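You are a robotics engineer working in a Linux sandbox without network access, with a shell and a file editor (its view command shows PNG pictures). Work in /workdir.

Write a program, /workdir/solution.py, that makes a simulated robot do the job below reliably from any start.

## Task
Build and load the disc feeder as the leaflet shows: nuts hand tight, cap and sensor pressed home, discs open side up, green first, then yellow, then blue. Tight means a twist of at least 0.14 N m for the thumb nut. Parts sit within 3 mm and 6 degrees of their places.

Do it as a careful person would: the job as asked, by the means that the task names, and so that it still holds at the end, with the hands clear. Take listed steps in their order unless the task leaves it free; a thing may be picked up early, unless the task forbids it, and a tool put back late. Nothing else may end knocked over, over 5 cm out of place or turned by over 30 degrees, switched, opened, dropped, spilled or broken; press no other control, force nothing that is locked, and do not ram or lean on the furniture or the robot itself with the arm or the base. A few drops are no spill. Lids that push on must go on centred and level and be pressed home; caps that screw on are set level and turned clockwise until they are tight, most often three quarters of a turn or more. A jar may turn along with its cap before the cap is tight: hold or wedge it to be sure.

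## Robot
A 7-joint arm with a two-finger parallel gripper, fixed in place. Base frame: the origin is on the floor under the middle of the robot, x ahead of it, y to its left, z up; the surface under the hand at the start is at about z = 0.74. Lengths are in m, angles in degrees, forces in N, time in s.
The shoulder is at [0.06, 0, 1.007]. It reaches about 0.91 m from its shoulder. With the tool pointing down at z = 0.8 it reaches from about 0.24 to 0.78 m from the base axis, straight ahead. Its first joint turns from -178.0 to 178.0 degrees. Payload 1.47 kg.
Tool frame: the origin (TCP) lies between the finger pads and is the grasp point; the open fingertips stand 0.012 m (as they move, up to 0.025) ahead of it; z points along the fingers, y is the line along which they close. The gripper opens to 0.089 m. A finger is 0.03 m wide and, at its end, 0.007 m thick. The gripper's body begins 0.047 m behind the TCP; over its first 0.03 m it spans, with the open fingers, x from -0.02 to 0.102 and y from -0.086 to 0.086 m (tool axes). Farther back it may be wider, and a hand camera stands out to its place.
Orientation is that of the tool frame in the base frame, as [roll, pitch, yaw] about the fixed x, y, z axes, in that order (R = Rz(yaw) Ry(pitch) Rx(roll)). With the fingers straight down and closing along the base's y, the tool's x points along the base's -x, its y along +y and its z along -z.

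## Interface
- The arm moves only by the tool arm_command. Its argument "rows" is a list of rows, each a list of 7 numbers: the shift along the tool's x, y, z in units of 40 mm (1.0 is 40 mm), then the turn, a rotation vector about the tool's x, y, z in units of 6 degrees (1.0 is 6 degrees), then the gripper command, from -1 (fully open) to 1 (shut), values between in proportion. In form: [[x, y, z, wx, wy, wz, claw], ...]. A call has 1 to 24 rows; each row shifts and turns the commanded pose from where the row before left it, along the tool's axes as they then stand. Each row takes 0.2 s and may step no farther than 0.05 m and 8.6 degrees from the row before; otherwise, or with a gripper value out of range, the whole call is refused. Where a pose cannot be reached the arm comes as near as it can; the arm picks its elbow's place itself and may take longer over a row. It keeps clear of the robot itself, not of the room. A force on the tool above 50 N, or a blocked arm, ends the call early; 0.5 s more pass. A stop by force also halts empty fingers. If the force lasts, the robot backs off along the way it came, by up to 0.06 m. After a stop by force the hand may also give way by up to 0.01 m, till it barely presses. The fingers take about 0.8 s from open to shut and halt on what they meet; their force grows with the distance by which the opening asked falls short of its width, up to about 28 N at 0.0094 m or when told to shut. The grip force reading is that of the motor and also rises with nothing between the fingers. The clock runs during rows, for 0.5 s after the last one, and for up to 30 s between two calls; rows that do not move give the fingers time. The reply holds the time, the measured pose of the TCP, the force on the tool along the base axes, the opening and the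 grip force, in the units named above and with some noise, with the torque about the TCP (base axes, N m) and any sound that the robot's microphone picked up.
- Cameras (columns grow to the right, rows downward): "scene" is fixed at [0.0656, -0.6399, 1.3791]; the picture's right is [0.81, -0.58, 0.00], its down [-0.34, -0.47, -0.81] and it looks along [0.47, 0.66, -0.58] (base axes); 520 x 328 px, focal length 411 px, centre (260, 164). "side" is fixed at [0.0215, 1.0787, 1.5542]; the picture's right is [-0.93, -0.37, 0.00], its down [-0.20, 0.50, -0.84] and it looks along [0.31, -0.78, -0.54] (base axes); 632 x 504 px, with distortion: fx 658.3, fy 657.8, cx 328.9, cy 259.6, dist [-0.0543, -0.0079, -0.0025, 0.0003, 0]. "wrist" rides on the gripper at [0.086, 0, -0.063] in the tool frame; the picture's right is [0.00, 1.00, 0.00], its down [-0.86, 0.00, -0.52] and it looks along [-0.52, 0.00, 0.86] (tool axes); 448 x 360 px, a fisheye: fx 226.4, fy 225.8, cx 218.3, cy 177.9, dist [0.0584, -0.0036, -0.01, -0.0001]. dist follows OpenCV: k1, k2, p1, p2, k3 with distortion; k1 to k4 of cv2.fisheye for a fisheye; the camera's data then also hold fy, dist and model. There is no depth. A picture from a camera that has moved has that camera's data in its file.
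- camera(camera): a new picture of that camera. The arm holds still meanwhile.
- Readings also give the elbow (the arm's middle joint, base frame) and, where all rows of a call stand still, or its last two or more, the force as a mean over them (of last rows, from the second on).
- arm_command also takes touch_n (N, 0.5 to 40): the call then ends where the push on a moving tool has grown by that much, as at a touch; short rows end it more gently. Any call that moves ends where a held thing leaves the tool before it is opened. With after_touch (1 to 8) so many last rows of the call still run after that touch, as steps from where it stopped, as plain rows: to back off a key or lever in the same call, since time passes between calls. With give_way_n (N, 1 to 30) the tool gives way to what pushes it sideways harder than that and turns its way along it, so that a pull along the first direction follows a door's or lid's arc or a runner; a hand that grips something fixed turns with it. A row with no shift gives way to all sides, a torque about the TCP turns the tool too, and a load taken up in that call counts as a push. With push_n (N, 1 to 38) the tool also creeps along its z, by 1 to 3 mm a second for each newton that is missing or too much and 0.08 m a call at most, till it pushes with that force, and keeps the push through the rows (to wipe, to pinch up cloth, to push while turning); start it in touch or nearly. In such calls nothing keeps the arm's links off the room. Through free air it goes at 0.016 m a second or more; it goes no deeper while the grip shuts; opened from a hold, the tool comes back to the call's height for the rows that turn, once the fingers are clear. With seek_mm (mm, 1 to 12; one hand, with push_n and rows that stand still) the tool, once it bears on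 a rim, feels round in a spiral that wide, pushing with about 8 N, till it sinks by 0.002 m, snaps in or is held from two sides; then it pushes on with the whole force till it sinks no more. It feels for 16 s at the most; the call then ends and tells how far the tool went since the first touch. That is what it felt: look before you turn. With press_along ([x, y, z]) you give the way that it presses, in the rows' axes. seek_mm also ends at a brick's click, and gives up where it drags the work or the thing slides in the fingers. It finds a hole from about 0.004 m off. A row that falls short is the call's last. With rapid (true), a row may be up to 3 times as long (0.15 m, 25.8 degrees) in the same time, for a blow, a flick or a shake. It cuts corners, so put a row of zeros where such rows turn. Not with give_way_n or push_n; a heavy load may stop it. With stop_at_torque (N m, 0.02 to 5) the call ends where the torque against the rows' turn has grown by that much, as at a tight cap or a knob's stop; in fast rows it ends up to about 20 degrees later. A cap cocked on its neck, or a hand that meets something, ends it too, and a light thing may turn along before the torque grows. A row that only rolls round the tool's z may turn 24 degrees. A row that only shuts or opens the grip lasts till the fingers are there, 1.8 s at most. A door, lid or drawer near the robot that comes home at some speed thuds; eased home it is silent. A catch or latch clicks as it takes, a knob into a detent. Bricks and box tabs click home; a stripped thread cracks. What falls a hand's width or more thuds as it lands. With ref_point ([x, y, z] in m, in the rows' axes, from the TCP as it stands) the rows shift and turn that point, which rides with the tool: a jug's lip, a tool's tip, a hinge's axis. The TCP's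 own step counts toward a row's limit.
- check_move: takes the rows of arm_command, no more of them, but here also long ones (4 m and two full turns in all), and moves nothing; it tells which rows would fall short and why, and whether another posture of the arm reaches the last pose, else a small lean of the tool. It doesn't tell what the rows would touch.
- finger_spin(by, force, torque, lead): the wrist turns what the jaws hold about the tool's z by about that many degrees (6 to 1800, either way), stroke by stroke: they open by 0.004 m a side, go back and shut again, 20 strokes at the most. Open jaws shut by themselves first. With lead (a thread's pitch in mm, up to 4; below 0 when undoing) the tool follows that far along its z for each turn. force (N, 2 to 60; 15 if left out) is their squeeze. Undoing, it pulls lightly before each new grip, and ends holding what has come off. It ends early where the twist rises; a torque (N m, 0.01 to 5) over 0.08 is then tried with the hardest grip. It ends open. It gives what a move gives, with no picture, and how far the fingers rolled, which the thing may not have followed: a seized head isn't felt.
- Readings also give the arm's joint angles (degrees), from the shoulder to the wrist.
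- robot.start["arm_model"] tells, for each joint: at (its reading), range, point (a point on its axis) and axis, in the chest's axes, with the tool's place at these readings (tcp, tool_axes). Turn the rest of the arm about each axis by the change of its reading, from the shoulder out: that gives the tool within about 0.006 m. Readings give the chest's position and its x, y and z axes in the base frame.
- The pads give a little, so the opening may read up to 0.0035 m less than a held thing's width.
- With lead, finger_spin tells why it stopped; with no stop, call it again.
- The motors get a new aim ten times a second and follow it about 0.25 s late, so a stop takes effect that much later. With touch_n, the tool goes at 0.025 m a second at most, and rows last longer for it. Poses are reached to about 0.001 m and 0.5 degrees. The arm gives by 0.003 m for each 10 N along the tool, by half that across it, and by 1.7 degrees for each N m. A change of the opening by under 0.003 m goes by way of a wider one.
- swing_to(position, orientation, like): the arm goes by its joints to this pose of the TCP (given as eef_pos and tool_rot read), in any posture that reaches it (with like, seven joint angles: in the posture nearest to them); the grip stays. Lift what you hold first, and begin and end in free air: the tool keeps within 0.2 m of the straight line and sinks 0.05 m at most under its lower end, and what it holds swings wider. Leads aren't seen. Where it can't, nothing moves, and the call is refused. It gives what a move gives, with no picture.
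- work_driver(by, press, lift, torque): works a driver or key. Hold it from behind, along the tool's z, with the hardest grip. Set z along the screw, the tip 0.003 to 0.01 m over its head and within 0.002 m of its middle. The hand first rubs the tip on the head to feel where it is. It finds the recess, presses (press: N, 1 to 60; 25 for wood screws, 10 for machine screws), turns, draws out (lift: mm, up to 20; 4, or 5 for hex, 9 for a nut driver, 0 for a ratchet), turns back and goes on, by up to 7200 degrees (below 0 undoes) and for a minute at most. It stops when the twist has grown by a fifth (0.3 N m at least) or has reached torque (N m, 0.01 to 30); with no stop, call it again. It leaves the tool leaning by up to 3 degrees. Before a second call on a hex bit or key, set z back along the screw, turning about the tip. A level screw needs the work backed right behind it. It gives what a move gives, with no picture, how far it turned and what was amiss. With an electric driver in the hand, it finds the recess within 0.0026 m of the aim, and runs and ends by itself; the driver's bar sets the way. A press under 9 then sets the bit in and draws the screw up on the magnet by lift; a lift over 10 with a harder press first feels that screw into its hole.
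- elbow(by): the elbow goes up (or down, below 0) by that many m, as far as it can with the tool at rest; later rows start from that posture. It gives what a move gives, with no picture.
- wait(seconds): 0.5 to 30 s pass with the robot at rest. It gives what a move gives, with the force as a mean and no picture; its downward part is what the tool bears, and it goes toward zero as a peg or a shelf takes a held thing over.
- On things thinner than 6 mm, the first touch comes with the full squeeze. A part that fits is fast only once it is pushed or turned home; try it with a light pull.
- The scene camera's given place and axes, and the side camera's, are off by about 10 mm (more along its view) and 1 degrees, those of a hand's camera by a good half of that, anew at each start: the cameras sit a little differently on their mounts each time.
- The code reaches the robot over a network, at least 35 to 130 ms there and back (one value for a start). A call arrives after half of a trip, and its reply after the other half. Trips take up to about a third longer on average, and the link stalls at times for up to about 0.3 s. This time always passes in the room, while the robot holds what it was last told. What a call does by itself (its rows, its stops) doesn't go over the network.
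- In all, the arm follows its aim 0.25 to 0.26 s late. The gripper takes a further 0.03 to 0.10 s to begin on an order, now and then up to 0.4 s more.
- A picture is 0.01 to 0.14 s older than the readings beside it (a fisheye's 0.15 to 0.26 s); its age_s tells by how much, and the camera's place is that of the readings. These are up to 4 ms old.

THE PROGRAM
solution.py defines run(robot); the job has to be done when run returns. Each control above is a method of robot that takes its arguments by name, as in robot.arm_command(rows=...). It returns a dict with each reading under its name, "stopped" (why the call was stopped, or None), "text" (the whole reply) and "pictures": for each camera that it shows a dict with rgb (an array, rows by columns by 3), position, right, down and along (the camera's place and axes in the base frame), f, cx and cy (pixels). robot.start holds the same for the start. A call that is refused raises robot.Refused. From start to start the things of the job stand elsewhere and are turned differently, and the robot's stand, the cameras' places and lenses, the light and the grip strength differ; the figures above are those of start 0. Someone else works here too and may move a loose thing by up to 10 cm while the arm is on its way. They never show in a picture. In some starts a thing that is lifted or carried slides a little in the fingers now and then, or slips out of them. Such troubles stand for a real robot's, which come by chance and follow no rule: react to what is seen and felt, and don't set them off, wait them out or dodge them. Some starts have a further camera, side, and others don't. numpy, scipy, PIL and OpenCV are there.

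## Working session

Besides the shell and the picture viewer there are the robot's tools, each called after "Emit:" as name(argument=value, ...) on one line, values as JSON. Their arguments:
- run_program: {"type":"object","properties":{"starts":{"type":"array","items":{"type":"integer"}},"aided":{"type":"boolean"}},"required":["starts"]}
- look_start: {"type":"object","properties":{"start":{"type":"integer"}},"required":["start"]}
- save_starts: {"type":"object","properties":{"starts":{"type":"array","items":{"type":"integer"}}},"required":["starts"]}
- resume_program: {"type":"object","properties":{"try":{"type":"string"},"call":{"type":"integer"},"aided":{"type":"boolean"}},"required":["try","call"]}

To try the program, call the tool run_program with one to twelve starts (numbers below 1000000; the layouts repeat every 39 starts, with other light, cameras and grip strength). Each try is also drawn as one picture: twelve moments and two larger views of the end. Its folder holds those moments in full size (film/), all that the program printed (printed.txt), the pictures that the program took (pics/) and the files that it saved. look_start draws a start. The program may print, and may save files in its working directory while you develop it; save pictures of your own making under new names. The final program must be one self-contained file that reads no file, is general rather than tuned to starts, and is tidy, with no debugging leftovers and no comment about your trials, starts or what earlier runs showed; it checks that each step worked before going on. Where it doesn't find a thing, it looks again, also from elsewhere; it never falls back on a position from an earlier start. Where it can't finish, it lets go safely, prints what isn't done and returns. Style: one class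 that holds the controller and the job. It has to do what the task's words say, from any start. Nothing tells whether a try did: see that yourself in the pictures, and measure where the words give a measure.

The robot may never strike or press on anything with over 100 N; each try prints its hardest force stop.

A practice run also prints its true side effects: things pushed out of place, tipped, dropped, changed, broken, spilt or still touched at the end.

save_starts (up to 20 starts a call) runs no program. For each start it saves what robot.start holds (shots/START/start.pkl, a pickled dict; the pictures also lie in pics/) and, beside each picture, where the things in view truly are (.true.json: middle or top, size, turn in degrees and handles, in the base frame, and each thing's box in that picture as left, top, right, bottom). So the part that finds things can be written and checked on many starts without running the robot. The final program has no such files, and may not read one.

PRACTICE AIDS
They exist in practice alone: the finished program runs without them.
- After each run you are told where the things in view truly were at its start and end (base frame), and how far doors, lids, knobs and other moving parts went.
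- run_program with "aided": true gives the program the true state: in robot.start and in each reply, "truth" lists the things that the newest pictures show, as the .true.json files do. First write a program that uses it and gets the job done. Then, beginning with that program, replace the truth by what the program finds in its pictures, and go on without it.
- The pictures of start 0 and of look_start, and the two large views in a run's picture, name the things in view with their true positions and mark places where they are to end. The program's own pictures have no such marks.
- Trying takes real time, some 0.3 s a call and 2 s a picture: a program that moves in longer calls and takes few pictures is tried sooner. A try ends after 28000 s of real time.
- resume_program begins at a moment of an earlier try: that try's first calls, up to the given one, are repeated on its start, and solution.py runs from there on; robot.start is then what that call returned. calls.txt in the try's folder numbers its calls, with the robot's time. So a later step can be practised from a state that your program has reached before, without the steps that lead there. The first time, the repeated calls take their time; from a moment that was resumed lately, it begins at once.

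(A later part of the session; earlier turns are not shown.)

```bash
cd /workdir && cat dev/src/4_search* dev/src/5_plan*
```

```text
def lay_flat(view, plane, grid, screens):
    """The picture as it lies on a level plane: log colours, edge directions and a weight for each cell."""
    camera = inverse(plane) @ view.pose
    points = np.dstack([grid, np.zeros(grid.shape[:2], np.float32)]) - camera[:3, 3].astype(np.float32)
    pixels, inside = project(view, points @ camera[:3, :3].astype(np.float32))
    coarse = apply(plane, (points[::4, ::4] + camera[:3, 3]).reshape(-1, 3))
    free = in_sight(view, coarse, screens).reshape(points[::4, ::4].shape[:2]).astype(np.uint8)
    inside &= cv2.resize(cv2.erode(free, None), inside.shape[::-1], interpolation=cv2.INTER_NEAREST) > 0
    colour = np.log(cv2.remap(view.image, pixels.astype(np.float32), None, cv2.INTER_LINEAR) + 10)
    slope = (cv2.Sobel(colour, -1, 1, 0) + 1j * cv2.Sobel(colour, -1, 0, 1)) / 8
    return colour, slope, inside * (1e2 * camera[2, 3] / (points ** 2).sum(2)) ** 3


def search(model, height, views, window, size, yaws=(0,), paint=None, screens=(), cell=2.0, count=1):
    """Finds a model that stands on the window's plane, within size of its origin, by its top face.

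    The views are laid flat at the height of that face, where they agree on it, and compared with its
    outline and with the paint (a function that rates log colours). Returns the best (score, pose).
    """
    rim = int((np.abs(np.r_[model.low[:2], model.high[:2]]).max() * 1.2 + 12) / cell)
    xs, ys = (cell * np.arange(-int(s / cell) - rim, int(s / cell) + rim + 1, dtype=np.float32) for s in size)
    grid = np.dstack(np.meshgrid(xs, ys))
    faint = 0.012 if model.clear else 0.03
    edge_map, paint_map, total = 0, 0, np.full(grid.shape[:2], 1e-6)
    for view in views:
        colour, slope, weight = lay_flat(view, window @ frame((0, 0, height)), grid, list(screens))
        edge_map = edge_map + weight * (slope * slope).sum(2) / ((np.abs(slope) ** 2).sum(2) + faint ** 2)
        paint_map = paint_map + weight * (paint(colour) if paint else 0)
        total += weight
    padded = [fft.next_fast_len(n) for n in total.shape]
    edge_map, paint_map = (fft.fft2((m / total).astype(np.complex64), padded) for m in (edge_map, paint_map))

    edges = outline_from(model, np.array([0, 0, 1e4]))
    edges = edges[(np.abs(edges[:, 5]) < 0.1) & (np.abs(edges[:, 2] - height + 2) < 10.5) & (edges[:, 2] > 1)]
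    edges = edges[~hides(model, edges[:, :3], np.array([0, 0, 1e4]))]
    spots = np.mgrid[-rim:rim + 0.1:0.5, -rim:rim + 0.1:0.5].reshape(2, -1).T * cell
    depth = gap_to(model, np.c_[spots, np.full(len(spots), 1.2)])
    face, border = spots[depth < -0.6], spots[(depth > 2) & (depth < 7)]

    def correlate(spectrum, points, values, turn):
        place = (points[:, 0] + 1j * points[:, 1]) * turn / cell
        template = np.zeros(padded, np.complex64)
        np.add.at(template, (np.round(place.imag).astype(int), np.round(place.real).astype(int)), values)
        return fft.ifft2(spectrum * np.conj(fft.fft2(template))).real[rim:len(ys) - rim, rim:len(xs) - rim]

    best, best_yaw = -1.0, 0.0
    for yaw in yaws:
        turn = np.exp(1j * np.radians(yaw))
        score = correlate(edge_map, edges, -((edges[:, 3] + 1j * edges[:, 4]) * turn) ** 2 / len(edges), turn)
        if paint:
            values = np.r_[np.full(len(face), 1 / len(face)), np.full(len(border), -0.7 / len(border))]
            score = np.sqrt(np.maximum(score, 0) * np.maximum(correlate(paint_map, np.r_[face, border], values, turn), 0))
        best, best_yaw = np.maximum(best, score), np.where(score > best, yaw, best_yaw)
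    found, grid = [], grid[rim:-rim, rim:-rim]
    for _ in range(count):
        peak = np.unravel_index(best.argmax(), best.shape)
        found.append((float(best[peak]), window @ level(*grid[peak], 0, best_yaw[peak])))
        best[np.linalg.norm(grid - grid[peak], axis=2) < model.high[:2].min() * 1.5] = -1
    return found


def calibrate(views, guess):
    """Finds the feeder in the hand camera's views and corrects that camera's place on the hand.

    Returns the feeder's pose, or None if it isn't near the guess.
    """
    marks = np.array([[x, y, 20] for x in (-140, 140) for y in (-60, 60)])
    sightings = []
    for view in views:
        score, pose = search(FEEDER, 17, [view], guess, (60, 60), np.arange(-10, 11, 2), cell=2.5)[0]
        if score > 0.35:
            found = fit(FEEDER, pose, [view], (5, 5, 8, 1, 1, 2), reaches=(6, 4, 3, 2, 1.5))
            if found.support > 0.45:
                sightings.append((view, apply(inverse(view.pose) @ found.pose, marks)))
    if len(sightings) < 3:
        return None

    def misses(change):
        feeder, mount = guess @ level(*change[:4]), frame(change[4:7], change[7:])
        return np.concatenate([change[4:] / MOUNT_SLACK] + [
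            (project(view, apply(inverse(view.pose @ mount) @ feeder, marks))[0] - project(view, seen)[0]).ravel()
            for view, seen in sightings])

    change = least_squares(misses, np.zeros(10), loss='soft_l1').x
    for view in views:
        view.pose = view.pose @ frame(change[4:7], change[7:])
    found = fit(FEEDER, guess @ level(*change[:4]), views, (5, 5, 5, 0.05, 0.05, 1), reaches=(3, 2, 1.5, 1.5),
                mount_slack=MOUNT_SLACK)
    return found.pose if found.support > 0.4 else None


DIRECTIONS = np.array([d / np.linalg.norm(d) for d in np.array(list(product((-1, -0.41, 0, 0.41, 1), repeat=3)))
                       if np.abs(d).max() == 1])
TILE, BORDER = 56, 150


def responses(view, model, paint):
    """Maps of a picture: for each of eight directions where such an edge is near, then the paint."""
    colour = np.log(view.image + 10)
    slope = (cv2.Sobel(colour, -1, 1, 0) + 1j * cv2.Sobel(colour, -1, 0, 1)) / 8
    edge = (slope * slope).sum(2) / ((np.abs(slope) ** 2).sum(2) + (0.015 if model.clear else 0.04) ** 2)
    painted = paint(colour) if paint else np.ones(edge.shape, np.float32)
    maps = np.array([np.maximum(-(edge * np.exp(-1j * np.pi * k / 4)).real, 0) ** 2 for k in range(8)], np.float32)
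    maps = np.array([cv2.GaussianBlur(cv2.dilate(layer, None), (0, 0), 1.3) for layer in maps])
    maps = (maps - 0.5 * maps.mean(0)) * np.sqrt(cv2.dilate(painted, None, iterations=3))
    return np.pad(np.r_[maps, painted[None]], ((0, 0), (BORDER, BORDER), (BORDER, BORDER))).astype(np.float32)


def aspects(model, middle):
    """Some edge points and some surface points of the model as it is seen from each direction."""
    edges, faces = [], []
    for eye in middle + 260 * DIRECTIONS:
        outline, skin = outline_from(model, eye), model.skin[:300]
        crosswise = np.abs(outline[:, 3:] @ (eye - middle)) < 245
        edges.append(spread_over(outline[crosswise & ~hides(model, outline[:, :3], eye)], 60))
        faces.append(spread_over(skin[~hides(model, skin, eye)], 24))
    edges = np.array(edges)
    return np.concatenate([edges[..., :3], faces], axis=1) - middle, edges[..., 3:]


def rummager(model, middle, views, paint, ground, screens):
    """A function that searches a tile of the bench for a model that may lie any way up.

    It takes the tile's centre and the directions in the model that may point up. It sets the model
    down on the ground in each such attitude, all over the tile, and returns the best (score, pose).
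    """
    maps = [responses(view, model, paint) for view in views]
    points, tangents = aspects(model, middle)
    probes = np.r_[spread_over(model.edges[:, :3], 50), model.skin[:30]] - middle
    probes *= 1 - 2 / np.linalg.norm(probes, axis=1, keepdims=True)
    steps = np.arange(2 - TILE / 2, TILE / 2, 4)
    headings = np.array([level(0, 0, 0, yaw)[:3, :3] for yaw in range(0, 360, 12)])

    def rate(view, layers, turns, middles):
        to_camera, (_, rows, columns) = inverse(view.pose), layers.shape
        typical = np.median(middles, axis=1)
        aspect = np.argmax(np.einsum('oji,oj->oi', turns, view.pose[:3, 3] - typical) @ DIRECTIONS.T, axis=1)
        cloud = apply(to_camera, typical[:, None] + points[aspect] @ turns.transpose(0, 2, 1))
        pixels = project(view, cloud)[0]
        along = tangents[aspect] @ (to_camera[:3, :3] @ turns).transpose(0, 2, 1)
        along = project(view, cloud[:, :60] + along)[0] - pixels[:, :60]
        layer = np.full(pixels.shape[:2], 8)
        layer[:, :60] = np.round(np.arctan2(along[..., 1], along[..., 0]) * 8 / np.pi) % 8
        pixels = np.round(pixels - project(view, apply(to_camera, typical))[0][:, None])
        offsets = (pixels @ (1, columns) + layer * rows * columns).astype(np.int32)
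        origins = (np.round(project(view, apply(to_camera, middles))[0] + BORDER) @ (1, columns)).astype(np.int32)
        values = layers.take(origins[:, :, None] + offsets[:, None], mode='clip')
        return values[..., :60].mean(2) * (0.15 + values[..., 60:].mean(2))

    def rummage(centre, ups, count):
        spots = np.array([(centre[0] + x, centre[1] + y, 0) for x in steps for y in steps])
        marks = spread_over(spots, 12)
        marks[:, 2] = ground(marks) + middle[2]
        shares = [(project(view, apply(inverse(view.pose), marks))[1] & in_sight(view, marks, screens)).mean()
                  / np.linalg.norm(view.pose[:3, 3] - marks[0]) ** 2 for view in views]
        chosen, found = [k for k in np.argsort(shares)[-4:] if shares[k] > 0.3 * max(shares)], []
        for up in ups if chosen else ():
            turns = headings @ righting(up)[:3, :3]
            feet = probes @ turns.transpose(0, 2, 1)
            middles = np.tile(spots, (len(turns), 1, 1))
            middles[..., 2] = (ground(spots[:, None, :2] + feet[:, None, :, :2]) - feet[:, None, :, 2]).max(2) + 1.5
            score = np.average([rate(views[k], maps[k], turns, middles) for k in chosen], 0,
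                               [shares[k] for k in chosen])
            peaks = score.max(1)
            for k in np.flatnonzero((peaks >= np.roll(peaks, 1)) & (peaks > np.roll(peaks, -1) - 1e-9)):
                pose = frame(middles[k, score[k].argmax()])
                pose[:3, :3] = turns[k]
                found.append((float(peaks[k]), pose @ frame(-middle)))
        return sorted(found, key=lambda sighting: -sighting[0])[:count]

    return rummage


# ---------------------------------------------------------------------------------------------- parts

QUARTER_TURNS = [frame(turn=turn) for turn in Rotation.create_group('O').as_rotvec(degrees=True) if turn.any()]


def kind(model, core, paint, grips, goal, entry, fall=0, period=0, centre_x=0, least=0.2, reversible=False,
         snaps=False, pinches=None):
    """Describes a part.

    core is the half size of its main body and period the turn after which it fits again (0: round).
    goal is its place on the feeder, fall how far above that it is let go, and entry how far above that
    again it first meets the feeder. The grips (x, yaw, width, height of the fingertips) serve to fit it,
    the pinches (point, axis, width) to stand it upright. Its rests are the directions that may point up
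    when it lies flat, and its twins the turns that leave it looking much the same.
    """
    core, middle, axes = np.array(core, float), np.array([centre_x, 0, core[2]]), np.eye(3)
    flats, attitudes, turns = np.r_[axes, -axes], DIRECTIONS, QUARTER_TURNS
    if not period:
        axes = np.array([level(0, 0, 0, yaw)[:3, 0] for yaw in range(0, 180, 15)] + [(0, 0, 1)])
        attitudes = np.array([frame(turn=(0, lean, 0))[:3, 2] for lean in range(0, 91 if reversible else 181, 15)])
        flats = attitudes[::6]
        turns = [frame(turn=turn) for turn in [(180, 0, 0), *90 * axes[:-1:2], *-90 * axes[:-1:2]] if not reversible]
    widths = 2 * np.linalg.norm(axes * core, axis=1)
    rests = np.r_[axes, -axes]
    heights = np.linalg.norm(rests * core, axis=1)
    footing = np.array([core[np.abs(up) < 0.01].min() if period or abs(up[2]) > 0.5 else core[2] for up in rests])
    return SimpleNamespace(
        model=model, middle=middle, core=core, paint=paint, grips=grips, goal=level(*goal), entry=entry, fall=fall,
        period=period, flats=flats, attitudes=attitudes,
        least=least, reversible=reversible, snaps=snaps, rests=rests, heights=heights,
        tipping=np.degrees(np.arctan2(footing, heights)), steps=1 - (np.abs(rests) if reversible else rests)[:, 2],
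        pinches=[(middle, axis, width) for axis, width in zip(axes, widths) if width < 70] if pinches is None else pinches,
        twins=[about(middle, turn) for turn in turns if np.abs(np.linalg.norm(turn[:3, :3] * core, axis=1) - core).max() < 1.5],
        corners=np.r_[spread_over(model.edges[:, :3], 250), model.skin[:80]])


def nut(y):
    return kind(NUT, (11, 11, 6), ((-0.1, 0.04, -0.29), (0.8, 0.12, 0.16)), [(0, 0, 22, 2.5)], (STUD_X, y, 57), 8,
                reversible=True)


def disc(paint, layer):
    return kind(DISC, (20, 20, 12), paint, [(0, 0, 40, 11), (0, 0, 40, 14.5)], (STUD_X, 0, 14 + 24 * layer), 9, 104 - 24 * layer)


PARTS = {
    'pusher': kind(PUSHER, (33, 21, 12), ((0.45, -0.06, 0.11), (0.25, 0.12, 0.12)), 
                   [(0, 0, 42, 11), (0, 0, 42, 14.5), (15, 0, 42, 12), (-15, 0, 42, 12)], (-1.9, 0, 14), 27, period=360, least=0.28),
    'cylinder': kind(CYLINDER, (35, 12, 12), ((-0.9, -0.11, 0.22), (0.55, 0.2, 0.25)), [(-7.2, 0, 21, 4)],
                     (POST_X + 56.5, 0, 30), 18, period=360, centre_x=-7.2, least=0.13,
                     pinches=[((-7.2, 0, 12), frame(turn=(roll, 0, 0))[:3, 1], 21) for roll in range(0, 180, 10)]),
    'sensor': kind(SENSOR, (16, 10, 17), ((-0.3, 0.52, -0.37), (0.7, 0.25, 0.38)), [(0, 90, 32, 14), (0, 0, 20, 14)],
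                   (125.1, 46.17, 14), 8, period=360, snaps=True),
    'bridge': kind(BRIDGE, (29, 63, 8), ((-0.35, -0.42, 0.5), (0.6, 0.22, 0.22)), [(0, 90, 58, 3)],
                   (STUD_X, 0, 41), 24, period=180,
                   pinches=[((0, y, 8), (1, 0, 0), 58) for y in (-30, 0, 30)]
                   + [((0, y, 8), (0, 0, 1), 16) for y in (-45, 45)] + [((0, y, 11), (0, 1, 0), 41) for y in (-42.6, 42.6)]),
    'cap': kind(CAP, (8, 8, 7.3), ((0.1, 0.02, -0.8), (0.6, 0.14, 0.38)), [(6, 0, 16, 3)],
                (POST_X, 0, 46), 10, snaps=True),
    'first nut': nut(-STUD_Y),
    'second nut': nut(STUD_Y),
    'tube': kind(TUBE, (25, 25, 40), None, [(0, 0, 50, 48)], (STUD_X, 0, 47), 10, least=0.14, reversible=True),
    'green disc': disc(((-0.3, -0.6, -0.22), (0.6, 0.33, 0.27)), 0),
    'yellow disc': disc(((0.08, 0.09, -0.55), (0.6, 0.14, 0.33)), 1),
    'blue disc': disc(((-0.26, -0.35, 0.58), (0.6, 0.25, 0.25)), 2),
}
PAPER = ((0.1, -0.03, 0.13), (0.6, 0.12, 0.13))


def plain_pose(part, pose):
    """The simplest of the poses that a part's symmetry makes equal."""
    if part.reversible and pose[2, 2] < 0:
        pose = pose @ about(part.middle, frame(turn=(180, 0, 0)))
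    if not part.period and 3 < lean_of(pose) < 177:
        pose = pose @ level(0, 0, 0, np.degrees(np.arctan2(pose[2, 1], pose[2, 0])))
    return pose


def laid_flat(part, pose, ground):
    """The part turned about its middle onto the nearest of its rests, and set on the ground."""
    rest, middle = np.argmax(part.rests @ pose[2, :3]), apply(pose, part.middle)
    pose = about(middle, righting(pose[:3, :3] @ part.rests[rest])) @ pose
    return raised(pose, ground(middle) + part.heights[rest] - middle[2])


# ------------------------------------------------------------------------------------------------ arm

SHOULDER = np.array([60, 0, 1007.0])
OPEN = 88.8
JOINT_AXES = np.array([(0, 0, 1), (0, 1, 0)] * 3 + [(0, 0, 1)])
JOINT_POINTS = SHOULDER + [(0, 0, 0), (0, 0, 0), (0, 0, 293), (52.5, 0, 293), (-25, 0, 635.5), (-25, 0, 635.5),
                           (-101, 0, 732.5)]
JOINT_RANGE = (-172, -113, -172, 5, -172, -92, -172), (172, 115, 172, 179, 172, 175, 172)


def hand(position, yaw, tilt=0.0):
    """The tool pointing down with its camera toward yaw, and its fingers tilted that way."""
    return level(*position, yaw) @ frame(turn=(180, 0, 0)) @ frame(turn=(0, tilt, 0))


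def azimuth(position):
    return np.degrees(np.arctan2(position[1] - SHOULDER[1], position[0] - SHOULDER[0]))


def radius_of(position):
    return np.hypot(position[0] - SHOULDER[0], position[1] - SHOULDER[1])


def twist_of(tool):
    """The turn of the wrist: 0 with the camera on the side away from the robot."""
    return wrap(np.degrees(np.arctan2(tool[0, 1], -tool[1, 1])) - azimuth(tool[:3, 3]))


def wrist_of(tool):
    twist = np.radians(twist_of(tool))
    return apply(tool, (-76 * np.cos(twist), -76 * np.sin(twist), -247))


def stretch(tool):
    """The distance from the shoulder to the wrist."""
    x, y, z = apply(inverse(tool), SHOULDER)
    return np.hypot(np.hypot(x, y) - 76, z + 247)


def posture(tool):
    """About the joint angles that reach a pose with the elbow up."""
    wrist = wrist_of(tool)
    span = np.clip(np.linalg.norm(wrist - SHOULDER), 60, 648)
    upper = 79.8 - np.degrees(np.arcsin((wrist - SHOULDER)[2] / span) + np.arccos((span - 34700 / span) / 595.4))
    elbow = 203 - np.degrees(np.arccos((211966 - span ** 2) / 209104))
    tilt = np.degrees(np.arctan2(tool[:3, 2] @ level(0, 0, 0, azimuth(wrist))[:3, 0], -tool[2, 2]))
    return np.array([azimuth(wrist), upper, 0, elbow, 0, 180 - upper - elbow - tilt, -twist_of(tool)])


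def forward(angles):
    """The tool's pose at these joint angles, and how it shifts and turns for a degree of each."""
    chain, points, axes = np.eye(4), [], []
    for point, axis, angle in zip(JOINT_POINTS, JOINT_AXES, angles):
        points.append(apply(chain, point))
        axes.append(chain[:3, :3] @ axis)
        chain = chain @ about(point, frame(turn=axis * angle))
    tool = chain @ level(*JOINT_POINTS[-1] + (0, 0, 150), 180)
    return tool, np.c_[np.radians(np.cross(axes, tool[:3, 3] - points)), axes].T


def solve(tool, like, rounds=30):
    """Joint angles near the given ones that bring the tool to a pose, and by how much they miss it."""
    angles, weights = np.array(like, float), np.array([1, 1, 1, 5, 5, 5])
    for left in range(rounds, -1, -1):
        pose, slope = forward(angles)
        miss, slope = np.r_[(tool - pose)[:3, 3], turn_of(tool @ inverse(pose))] * weights, slope * weights[:, None]
        if not left or np.linalg.norm(miss) < 0.05:
            return angles, np.linalg.norm(miss)
        step = slope.T @ np.linalg.solve(slope @ slope.T + 0.5 * np.eye(6), miss)
        angles = np.clip(angles + step / max(np.abs(step).max() / 20, 1), *JOINT_RANGE)


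def in_reach(tool, margin=0):
    """Whether the arm gets there, with the margin neither stretched nor folded."""
    radius, (heading, _, _, elbow, _, wrist, roll) = radius_of(tool[:3, 3]), posture(tool)
    return (stretch(tool) < 646 - margin and elbow < 178 - margin / 3 and wrist > margin - 85
            and radius_of(wrist_of(tool)) > 98 + margin and abs(heading - azimuth(tool[:3, 3])) < 60
            and abs(roll) < np.clip(radius / 2.5, 60, 155) - margin)


def hull(tool, *gaps):
    """Points all over the hand, with the fingers at these openings, and over the end of the forearm."""
    wrist = wrist_of(tool)
    span = np.linalg.norm(wrist - SHOULDER)
    slope = np.arcsin((SHOULDER - wrist)[2] / span) + np.arccos(min((span + 34400 / span) / 702, 1))
    forearm = level(*wrist, azimuth(wrist)) @ frame(turn=(0, np.degrees(slope), 0))
    return np.vstack([apply(tool, fingers(round(gap)).skin) for gap in gaps]
                     + [apply(tool, PALM.skin), apply(forearm, FOREARM.skin)])


def line(start, end, step):
    """Poses, a row apart, straight from start to end."""
    change = inverse(start) @ end
    count = int(max(np.linalg.norm(change[:3, 3]) / step, np.linalg.norm(turn_of(change)) / 7.5)) + 1
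    return [start @ frame(change[:3, 3] * share, turn_of(change) * share)
            for share in np.arange(1, count + 1) / count]


def arc(first, last, pull, swerve):
    """A way round the robot's axis between two sets of joint angles, pulled in and aside at its middle.

    Returns poses close together, each with joint angles that are near it.
    """
    ends = np.array([(azimuth(p), radius_of(p), p[2]) for p in (forward(angles)[0][:3, 3] for angles in (first, last))])
    count, way = int(np.abs((last - first) / (1, 1.5, 3, 1.5, 3, 3, 3)).max() + np.hypot(pull, swerve) / 4) + 2, []
    for share in np.linspace(0, 1, count):
        bulge = np.sin(np.pi * share) * np.array([swerve / 10, -pull, 0])
        heading, radius, z = ends[0] + (ends[1] - ends[0]) * share + bulge
        angles = first + (last - first) * share
        angles[0] += heading - azimuth(forward(angles)[0][:3, 3])
        pose = forward(angles)[0]
        pose[:3, 3] = apply(level(*SHOULDER[:2], 0, heading), (radius, 0, z))
        way.append((pose, angles))
    return way


def bends(track):
    """The fewest of a list of joint angles such that going straight from one to the next keeps near all."""
    spread = (np.array(track) - track[0]) * (9, 9, 5, 7, 4, 4, 2)
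    share = np.clip(spread @ spread[-1] / (spread[-1] @ spread[-1] + 1e-9), 0, 1)
    aside = np.linalg.norm(spread - share[:, None] * spread[-1], axis=1)
    worst = aside.argmax()
    return [track[-1]] if aside[worst] < 4 else bends(track[:worst + 1]) + bends(track[worst:])


# ---------------------------------------------------------------------------------------------- grips

RELEASES = np.array([hand((0, 0, 0), 0, tilt) @ frame(turn=(roll, 0, 0))
                     for tilt in np.arange(-35, 61, 2.5) for roll in (0, -15, 15, -30, 30, -40, 40)])


@lru_cache(None)
def hand_depths(width):
    """How far below the TCP the hand reaches in each of the releases, as it lets go of this width."""
    site = frame((550, 0, 780))
    return np.array([780 - hull(site @ tool, width, width + 10)[:, 2].min() for tool in RELEASES])


def plan_release(part, in_hand, width):
    """How to lean the hand so that the part, let go, comes to rest nearest to upright.

    Returns the cost of that, and the tool's pose over a spot at the origin.
    """
    ups = RELEASES[:, 2, :3]
    nearness = ups @ in_hand[:3, :3] @ part.rests.T
    rest, lean = nearness.argmax(1), np.degrees(np.arccos(np.minimum(nearness.max(1), 1)))
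    middle = apply(in_hand, part.middle)
    depth = np.maximum(-(ups @ apply(in_hand, part.corners).T).min(1), hand_depths(round(width)) + 1.5)
    fall = depth + ups @ middle - part.heights[rest]
    cost = (60 * part.steps[rest] + fall + fall ** 2 / 10 + 8 * (lean / part.tipping[rest]) + 5 * np.abs(ups[:, 1])
            + 200 * (lean > 0.7 * part.tipping[rest]) + 2 * np.abs(ups[:, 0]))
    best = cost.argmin()
    return cost[best], frame((*-apply(RELEASES[best], middle)[:2], depth[best])) @ RELEASES[best]


def fitting_grips(part):
    """The grips from above by which a part can be fitted, as (cost, its pose in the hand, width)."""
    return [(4 * rank, inverse(level(0, 0, 0, yaw + turn) @ hand((x, 0, height + fingertip(width)), flip)), width)
            for rank, (x, yaw, width, height) in enumerate(part.grips) for flip in (0, 180)
            for turn in ((0,) if part.period else range(0, 360 - 180 * (x == 0), 15))]


def righting_grips(part, place, floor):
    """Grips on a part as it lies, as (cost, its pose in the hand, width), the most useful first."""
    grips, weight = [], apply(place, part.middle)
    for (point, axis, width), side in product(part.pinches, (1, -1)):
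        x, y, z = side * place[:3, :3] @ axis
        if abs(z) > 0.6:
            continue
        point = apply(place, point)
        across = level(*point, np.degrees(np.arctan2(-x, y))) @ frame(turn=(np.degrees(np.arcsin(z)), 0, 0))
        for tilt, shift in product((-32, -20, -10, 0, 10, 20, 28, 36, 44, 52, 60), (0, -5, 5, -10, 10)):
            leaning = across @ hand((0, 0, 0), 0, tilt)
            tips = apply(leaning, [(shift + a, b * (width / 2 + 10), 0) for a in (-15, 15) for b in (-1, 1)])
            deepest = min((tips[:, 2].min() - floor - 1.3) / -leaning[2, 2], 14)
            for depth in np.arange(deepest, 0.5, -4):
                tool = leaning @ frame((shift, 0, depth - fingertip(width)))
                if in_reach(tool, 6):
                    in_hand = inverse(tool) @ place
                    insecurity = 1.2 * max(10 - depth, 0) + abs(shift) / 3 + np.hypot(*(point - weight)[:2]) / 3
                    strain = abs(tilt) / 15 + abs(twist_of(tool)) / 30 + 12 * abs(z)
                    grips.append((plan_release(part, in_hand, width)[0] + insecurity + strain, in_hand, width))
    return sorted(grips, key=lambda grip: grip[0])


def way_in(part, in_hand, width):
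    """How far back along its fingers the hand must be for their tips to clear the part."""
    points = apply(in_hand, part.corners)
    return fingertip(width) - points[np.abs(points[:, 0]) < 40, 2].min() + 10
```

```bash
cd /workdir && sed -n 1,370p dev/src/6_job*
```

```text
# ------------------------------------------------------------------------------------------------ job

LIMIT = 2.6


class Assembler:
    """Controls the arm and does the job.

    A LookupError tells of a mishap after which a step is tried again. A RuntimeError ends the job.
    """

    def __init__(self, robot):
        self.robot = robot
        self.reading = robot.start
        self.aim = self.tool  # the commanded pose
        self.opening = OPEN  # the commanded opening
        self.mount = MOUNT  # the hand camera's pose on the tool
        self.feeder = None
        self.bench_colour = None
        self.leaflet = []  # as (model, pose), like the furniture
        self.furniture = []
        self.places = {}  # the pose of each part
        self.left = list(PARTS)  # the parts still to be fitted; the first is in work
        self.views = []  # close views of the part in work as it now lies
        self.misses = []  # tool poses at which a grip on it has failed
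        self.held, self.in_hand, self.width = None, None, None

    # The state of things

    @property
    def tool(self):
        turn = Rotation.from_euler('xyz', self.reading['tool_rot'], degrees=True).as_rotvec(degrees=True)
        return frame(1000 * np.array(self.reading['eef_pos']), turn)

    @property
    def gap(self):
        return 1000 * self.reading['finger_gap']

    @property
    def bench(self):
        return self.feeder[2, 3]

    def loose_parts(self):
        """The parts that lie about, as (model, pose)."""
        return [(PARTS[name].model, pose) for name, pose in self.places.items() if name in self.left[1:]]

    def things(self, but=None, leaflet=True):
        """What stands on the bench, as (model, pose)."""
        parts = [(PARTS[name].model, pose) for name, pose in self.places.items() if name not in (but, self.held)]
        return self.furniture + parts + (self.leaflet if leaflet else [])

    def ground(self, but):
        """A function that gives the height of what a part would lie on."""
        return skyline(self.things(but, leaflet=False), self.bench)

    def is_sunk(self, name, pose):
        """Whether a part at this pose would reach into the bench or into another thing."""
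        points = apply(pose, PARTS[name].corners)
        return min(points[:, 2].min() - self.bench, clearance(points, self.things(but=name), 0)) < -4

    # Moving

    def move(self, poses, **options):
        """Sends the tool through the poses, a row each. Only a move by feel may stop early."""
        claw = float(np.clip(1 - 2 * self.opening / OPEN, -1, 1))
        for first in range(0, len(poses), 24):
            batch = [self.aim] + poses[first:first + 24]
            steps = [inverse(a) @ b for a, b in zip(batch, batch[1:])]
            rows = [np.r_[step[:3, 3] / 40, turn_of(step) / 6, claw].round(6).tolist() for step in steps]
            self.reading = self.robot.arm_command(rows=rows, **options)
            error = inverse(self.tool) @ batch[-1]
            early = self.reading['stopped'] or np.linalg.norm(np.r_[error[:3, 3], 2 * turn_of(error)]) > 10
            self.aim = self.tool if early or 'push_n' in options else batch[-1]
            if early and not options:
                raise LookupError(self.reading['stopped'] or 'the arm fell short')
            if early:
                return

    def set_fingers(self, opening):
        self.opening = min(opening, OPEN)
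        self.move([self.aim] * 2)

    def swing(self, pose, like=None):
        """Goes to a pose by the joints, which is more exact than going by rows."""
        like = self.reading['joint angles'] if like is None else like.tolist()
        angles = Rotation.from_matrix(pose[:3, :3]).as_euler('xyz', degrees=True)
        try:
            self.reading = self.robot.swing_to(position=(pose[:3, 3] / 1000).tolist(), orientation=angles.tolist(),
                                               like=like)
        except self.robot.Refused:
            return self.move(line(self.aim, pose, 10))
        self.aim = self.tool if self.reading['stopped'] else pose
        if self.reading['stopped'] or np.linalg.norm(self.reading['contact_force']) > 6:
            raise LookupError(self.reading['stopped'] or 'the hand touched something')

    def press(self, rows, **options):
        """Pushes straight down with the tool otherwise at rest."""
        self.move([self.aim] * rows, press_along=(-self.aim[2, :3]).tolist(), **options)

    def travel(self, end, lowest=0):
        """Goes to a pose over and round everything, no higher than need be or than lowest asks."""
        first, last = solve(self.aim, self.reading['joint angles'])[0], solve(end, posture(end))[0]
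        cargo = apply(self.in_hand, PARTS[self.held].corners) if self.held else np.zeros((0, 3))
        near = skyline(self.things(leaflet=False), self.bench + lowest, 18)
        astray = skyline(self.loose_parts(), self.bench, 110)  # Loose parts may have been moved.
        skylines = (lambda points: np.maximum(near(points), astray(points) - 5), near,
                    skyline(self.things(), self.bench + lowest, 18))
        detours = sorted(product((0, 50, -50, 100, -100, 170, 250), (0, 55, -55)), key=np.linalg.norm)
        for top_near, detour in product(skylines, detours):
            poses, likes = zip(*arc(first, last, *detour))
            clouds = [np.vstack([hull(pose, self.gap), apply(pose, cargo)]) for pose in poses]
            along = np.cumsum([0] + [distance(a, b) + 1 for a, b in zip(poses, poses[1:])])
            own = np.array([pose[2, 3] for pose in poses])
            heights = own + [(top_near(cloud) - cloud[:, 2]).max() + (24 if self.held else 12) for cloud in clouds]
            floor = np.r_[own[0], own[1:-1] * (not self.held), own[-1]]
            lifts = (np.maximum(heights, floor) - 0.7 * np.abs(along[:, None] - along)).max(1) - own
            needed = min(clearance(clouds[k], self.leaflet, 12) for k in (0, -1)) - 2
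            if all(clearance(cloud + (0, 0, lift), self.leaflet, 12) > needed for cloud, lift in zip(clouds, lifts)):
                way = [(raised(pose, lift), like) for pose, lift, like in zip(poses, lifts, likes)]
                way = ([(pose, first) for pose in line(self.aim, way[0][0], 12)] + way
                       + [(pose, last) for pose in line(way[-1][0], end, 12)])
                track, misses = zip(*(solve(pose, like, 5) for pose, like in way))
                if max(misses) < 8:
                    for angles in bends([first, *track, last])[:-1]:
                        self.swing(forward(angles)[0], angles)
                    return self.swing(end, last)
        raise LookupError('there is no clear way for the hand')

    # Looking

    def look(self):
        self.reading = self.robot.wait(seconds=0.5)
        view = make_view(self.robot.camera(camera='wrist')['pictures']['wrist'], self.tool, self.gap)
        view.pose = view.tool @ self.mount
        return view

    def hover(self, tool, lowest):
        """Opens the empty hand and takes it as near to a pose as reach and room allow, elbow up."""
        outward = level(0, 0, 0, azimuth(tool[:3, 3]))[:3, 0]
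        for shift, lift in sorted(product(range(-450, 300, 15), range(0, 240, 20)), key=lambda way: np.hypot(*way)):
            pose = frame(outward * shift + (0, 0, lift)) @ tool
            if in_reach(pose, 5) and clearance(hull(pose, self.gap, OPEN), self.things(), 13) > 12:
                if solve(pose, posture(pose))[1] < 0.5:
                    self.travel(pose, lowest)
                    return self.set_fingers(OPEN) if self.opening < OPEN else None
        raise LookupError('there is no room for the hand')

    def look_at(self, point, twist, tilt, away):
        """A view with the point in its middle and so far away."""
        self.hover(hand(point, azimuth(point) + twist, tilt) @ frame(-apply(MOUNT, (0, 0, away))), 150)
        return self.look()

    def look_from(self, eye, tilt):
        self.hover(hand(eye, azimuth(eye), tilt) @ frame(-MOUNT[:3, 3]), 150)
        return self.look()

    def survey(self):
        """Views of the whole work place."""
        return [self.look_from(apply(self.feeder, (x, y, 390)), tilt)
                for side, y, tilt in ((1, 30, 8), (-1, 120, 36)) for x in side * np.arange(-360, 361, 180)]

    def find_feeder(self):
        """Finds the feeder and calibrates the hand camera on it. Returns a survey."""
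        views = [make_view(picture, self.tool if name == 'wrist' else None, self.gap)
                 for name, picture in self.robot.start['pictures'].items()]
        self.move(line(self.aim, raised(self.aim, max(1090 - self.aim[2, 3], 0)), 30))
        for tilt in (20, 40, None):
            self.feeder = max((search(FEEDER, 17, [view], level(350, 0, 740), (450, 650), np.arange(0, 360, 3),
                                      cell=3.5)[0] for view in views), key=lambda sighting: sighting[0])[1]
            views = self.survey()
            if self.calibrate(views):
                return views
            if tilt:
                views = [self.look_from(apply(level(*SHOULDER, angle), (450, 0, 160)), tilt) for angle in range(-90, 91, 30)]
        raise RuntimeError('the feeder was not found')

    def calibrate(self, views):
        feeder = calibrate(views, self.feeder)
        if feeder is not None:
            self.feeder, self.mount = feeder, inverse(views[0].tool) @ views[0].pose
        return feeder is not None

    def find_furniture(self, views):
        feet = search(LEAFLET_FOOT, 2, views, self.feeder @ level(0, 230, 0), (280, 180), np.arange(-36, 37, 2),
                      painter(self.bench_colour, PAPER), cell=3, count=5)
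        found = max((fit(LEAFLET, foot @ level(0, 96.5, 0), views, (20, 10, 0.1, 0.1, 0.1, 2), reaches=(8, 5, 3, 2))
                     for _, foot in feet), key=lambda result: result.support)
        self.note('leaflet', found.support, (inverse(self.feeder) @ found.pose)[:3, 3])
        self.leaflet = [(LEAFLET, found.pose)] if found.support > 0.3 else []
        self.furniture = [(FEEDER, self.feeder)]
        for model, count in ((DEEP_TRAY, 1), (TRAY, 3)):
            for score, pose in search(model, model.high[2], views, self.feeder, (620, 240), np.arange(-90, 90, 2.5),
                                      screens=self.leaflet, cell=4, count=count):
                if score > 0.77 and all(distance(pose, other) > 150 for _, other in self.furniture):
                    self.furniture.append((model, fit(model, pose, views, (5, 5, 0.1, 0.1, 0.1, 2), reaches=(4, 3)).pose))

    def explore(self):
        """Finds the feeder, the furniture and the parts."""
        views = self.find_feeder()
        ring = [(x, y, 0) for x in range(-200, 201, 8) for y in range(-130, 131, 8) if abs(x) > 170 or abs(y) > 95]
        self.bench_colour = np.median(np.vstack([colours(view, apply(self.feeder, ring)) for view in views]), axis=0)
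        self.find_furniture(views)
        close = [self.look_at(apply(self.feeder, (x, -20, 20)), twist, tilt, 235)
                 for x, twist, tilt in ((0, -90, 0), (-40, 0, 20), (50, 0, -5), (0, 90, 0))]
        if not self.calibrate(views + close):
            raise RuntimeError('the feeder could not be measured')
        self.find_furniture(views)
        for name in sorted(PARTS, key=lambda name: PARTS[name].reversible):
            for pose in self.spot_upright(name, views):
                self.places[name] = pose

    def spot_upright(self, name, views):
        """Searches a survey for a part that stands upright. Returns a list with its pose, or an empty one."""
        part, others, ground, found = PARTS[name], self.things(but=name), self.ground(name), []
        top = 14 if part.model is CYLINDER else 2 * part.core[2]
        for score, pose in search(part.model, top, views, self.feeder @ level(0, 30, 2), (540, 340),
                                  np.arange(0, part.period or 1, 4), painter(self.bench_colour, part.paint),
                                  self.leaflet, count=4):
            pose = raised(pose, ground(pose[:3, 3]) - pose[2, 3])
            if score > 0.28 and pose[2, 3] < self.bench + 15 and clearance(apply(pose, [(0, 0, 9)]), others, 4) > 3:
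                best = max((fit(part.model, pose @ level(0, 0, 0, turn), views, (3, 3, 0.5, 0.1, 0.1, 3), others,
                                reaches=(3, 2, 1.5)) for turn in ((-2, 0, 2) if part.period else (0,))),
                           key=lambda result: result.support)
                found.append((score * best.support, best.pose))
        self.note('spot', name, np.array([rating for rating, _ in found]))
        rating, pose = max(found, key=lambda result: result[0], default=(0, None))
        return [pose] if rating > part.least else []

    def credit(self, name, pose, views):
        """How far the colours in the views speak for a part at this pose."""
        part, others = PARTS[name], self.things(but=name)
        colour = likeness(part.model, pose, views, painter(self.bench_colour, part.paint), others)
        return np.sqrt(colour) * (not self.is_sunk(name, pose))

    def spot_fallen(self, name, views, centres):
        """Searches tiles for a part that lies any way up. Returns poses, the likeliest first."""
        part, others, paint = PARTS[name], self.things(but=name), painter(self.bench_colour, PARTS[name].paint)
        rummage = rummager(part.model, part.middle, views, paint, self.ground(name), others)
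        tiles = sorted(((rummage(centre, part.flats, 2) + [(0, None)], centre) for centre in centres),
                       key=lambda tile: -tile[0][0][0])
        sightings = [sighting for found, _ in tiles[:8] for sighting in found[:-1]]
        sightings += [sighting for _, centre in tiles[:4] for sighting in rummage(centre, part.attitudes, 4)]
        results = [fit(part.model, pose, views, (4, 4, 4, 8, 8, 8), others, (5, 3, 2, 1.5), frame(apply(pose, part.middle)))
                   for _, pose in sightings]
        return [found.pose for found in sorted(results, key=lambda found: -found.merit * self.credit(name, found.pose, views))]

    def search_near(self, name, pose):
        """Looks from all sides for a part near a pose. Notes its place and tells whether it did."""
        model, middle = PARTS[name].model, np.r_[pose[:2, 3], self.bench + 20]
        views = [self.look_at(middle, twist, tilt, 260) for twist, tilt in ((-120, 0), (0, 0), (0, 35), (120, 0))]
        tiles = [middle[:2] + TILE * np.array(step) for step in product(range(-2, 3), repeat=2)]
        results = [self.settle(name, guess, views) for guess in self.spot_fallen(name, views, tiles)[:3]]
        self.note('fallen', name, [(round(f.support, 2), round(f.merit / len(model.edges), 2), round(self.credit(name, f.pose, views), 2), apply(f.pose, PARTS[name].middle).round(), round(lean_of(f.pose))) for f in results])
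        for found in sorted(results, key=lambda found: -found.merit * self.credit(name, found.pose, views))[:1]:
            if found.support > 0.42 and found.merit > 0.055 * len(model.edges) and self.credit(name, found.pose, views) > 0.25:
                self.places[name], self.views = found.pose, views
                return True
        return False

    def find(self, name):
        """Searches for a part that isn't where it was: first near there, then all over the bench."""
        if name in self.places and self.search_near(name, self.places.pop(name)):
            return
        views, tried = self.survey(), []
        tiles = [self.feeder[:2, 3] + TILE * np.array(step) for step in product(range(-11, 12), repeat=2)]
        tiles = [centre for centre in tiles if (np.abs(apply(inverse(self.feeder), (*centre, 0))[:2] - (0, 50)) < (560, 350)).all()]
        for guess in self.spot_upright(name, views) + self.spot_fallen(name, views, tiles):
            if len(tried) < 4 and all(distance(guess, other) > 80 for other in tried):
                tried.append(guess)
                if self.search_near(name, guess):
                    return
        raise RuntimeError(f'the {name} was not found')

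    def settle(self, name, guess, views):
        """The best fit of a part near a guess, flat on the ground if that fits and the right way round."""
        part, others, ground = PARTS[name], self.things(but=name), self.ground(name)

        def lay(start):
            flat, free = (fit(part.model, pose, views, slack, others, (5, 3, 2, 1.5), frame(apply(pose, part.middle)))
                          for pose, slack in ((laid_flat(part, start, ground), (4, 4, 0.3, 0.1, 0.1, 5)),
                                              (start, (4, 4, 3, 4, 4, 5))))
            propped = np.ptp(ground(apply(free.pose, part.corners))) > 2 or abs(lean_of(free.pose) - lean_of(flat.pose)) > 11
            higher = abs(apply(free.pose, part.middle)[2] - apply(flat.pose, part.middle)[2]) > 2.5
            found = free if free.support > flat.support + (0.07 if propped else 0.2 if higher else 1) else flat
            found.merit *= blot_factor(part.model, found.pose, views, others) * (not self.is_sunk(name, found.pose))
            return found

        def shuffle(start, step):
            shifts = step * np.array([(0, 0, 0), (1, 1, 0), (1, -1, 0), (-1, 1, 0), (-1, -1, 0)])
            return max((lay(frame(shift) @ start) for shift in shifts), key=lambda found: found.merit)

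        best = shuffle(plain_pose(part, shuffle(guess, 5).pose), 1.5)
        rivals = sorted((lay(best.pose @ twin) for twin in part.twins), key=lambda found: -found.merit)
        rival = max((shuffle(found.pose, 2) for found in rivals[:3]), key=lambda found: found.merit, default=best)
        self.note('settle', name, best.support, best.merit, 'rival', rival.support, rival.merit, 'lean', lean_of(best.pose), lean_of(rival.pose), (best.pose - guess)[:3, 3])
        best = rival if rival.merit > best.merit + (0.25 if part.model.blots else 0.05) * abs(best.merit) else best
        best.pose = plain_pose(part, best.pose)
        return best

    def inspect(self, name):
        """Looks at a loose part from where the hand is, and corrects its place."""
        model = PARTS[name].model
        self.views.append(self.look())
        pose = self.settle(name, self.places[name], self.views).pose
        newest = fit(model, pose, self.views[-1:], np.full(6, 0.01), self.things(but=name), reaches=(1.5,))
        self.note('newest', newest.support)
        if newest.support < 0.33:
            raise LookupError(f'the {name} is not where it was')
        self.places[name] = pose

    def is_home(self, name):
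        """Looks whether a part sits in its place on the feeder."""
        part, goal = PARTS[name], self.feeder @ PARTS[name].goal
        if part.model is DISC:
            return self.is_loaded(name)
        for twist in (None, -70, 70):
            view = self.look() if twist is None else self.look_at(apply(goal, part.middle), twist, 0, 200)
            found = fit(part.model, goal, [view], (0.5, 0.5, 3, 1, 1, 1), self.things(but=name))
            error = np.r_[(inverse(goal) @ found.pose)[:3, 3], lean_of(found.pose)]
            self.note('home', name, found.support, error)
            if found.support > 0.35 and (np.abs(error) < (2, 2, 3, 4)).all():
                self.places[name] = goal
                return True
        return False

    def is_loaded(self, name):
        """Looks down the tube whether a disc lies on its layer, open side up, and notes where."""
        goal = self.feeder @ PARTS[name].goal
        for height in (232, 250, 275):
            view = self.look_from(apply(self.feeder, (STUD_X, 0, height)), 10)
            found = max((fit(DISC, goal @ frame((x, 0, 0)), [view], (2, 1, 3, 1, 1, 1), self.things(but=name))
                         for x in range(-9, 10, 3)), key=lambda found: found.support)
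            self.note('home', name, found.support, (inverse(goal) @ found.pose)[:3, 3], lean_of(found.pose))
            if found.support > 0.48 and abs(found.pose[2, 3] - goal[2, 3]) < 6 and lean_of(found.pose) < 4:
                self.places[name] = level(*found.pose[:2, 3], goal[2, 3])
                return True
        return False

    # Planning

    def rate(self, name, pose, in_hand, width, spares):
        """How well the hand fits round a part at a pose, and by how much it best opens there.

        Returns None where it doesn't fit or can't get.
        """
        part, others, tool = PARTS[name], self.things(but=name), pose @ inverse(in_hand)
        back = tool @ frame((0, 0, -way_in(part, in_hand, width)))
        if not (in_reach(tool) and in_reach(back) and in_reach(raised(tool, 70))):
            return None
        options = []
        for spare in spares:
            gap = min(width + spare, OPEN)
            points, opened = hull(tool, width, gap), hull(tool, gap)
            if points[:, 2].min() > self.bench + 1 and clearance(np.r_[points, hull(back, gap)], others, 2) > 1:
                room = min(clearance(opened, [(part.model, pose)], 9), clearance(points + (0, 0, 7), others, 9))
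                options += [(room + spare / 50, spare)] if room > 1.5 else []
        if not options:
            return None
        room, spare = max(options)
        angles, miss = solve(tool, posture(tool))
        if miss > 0.5:
            return None
        doubt = sum(np.linalg.norm(tool[:3, 3] - miss[:3, 3]) < 9 and tool[:3, 1:3].ravel() @ miss[:3, 1:3].ravel() > 1.93
                    for miss in self.misses)
        return room - np.abs(angles[2::2]) @ (1, 0.5, 0.5) / 15 - max(stretch(tool) - 620, 0) / 10 - 8 * doubt, spare

    def plan_grip(self, name):
        """Chooses a grip on a loose part: its pose in the hand, the width and the spare opening."""
        part, place, spares = PARTS[name], self.places[name], (7, 12, 20)
```

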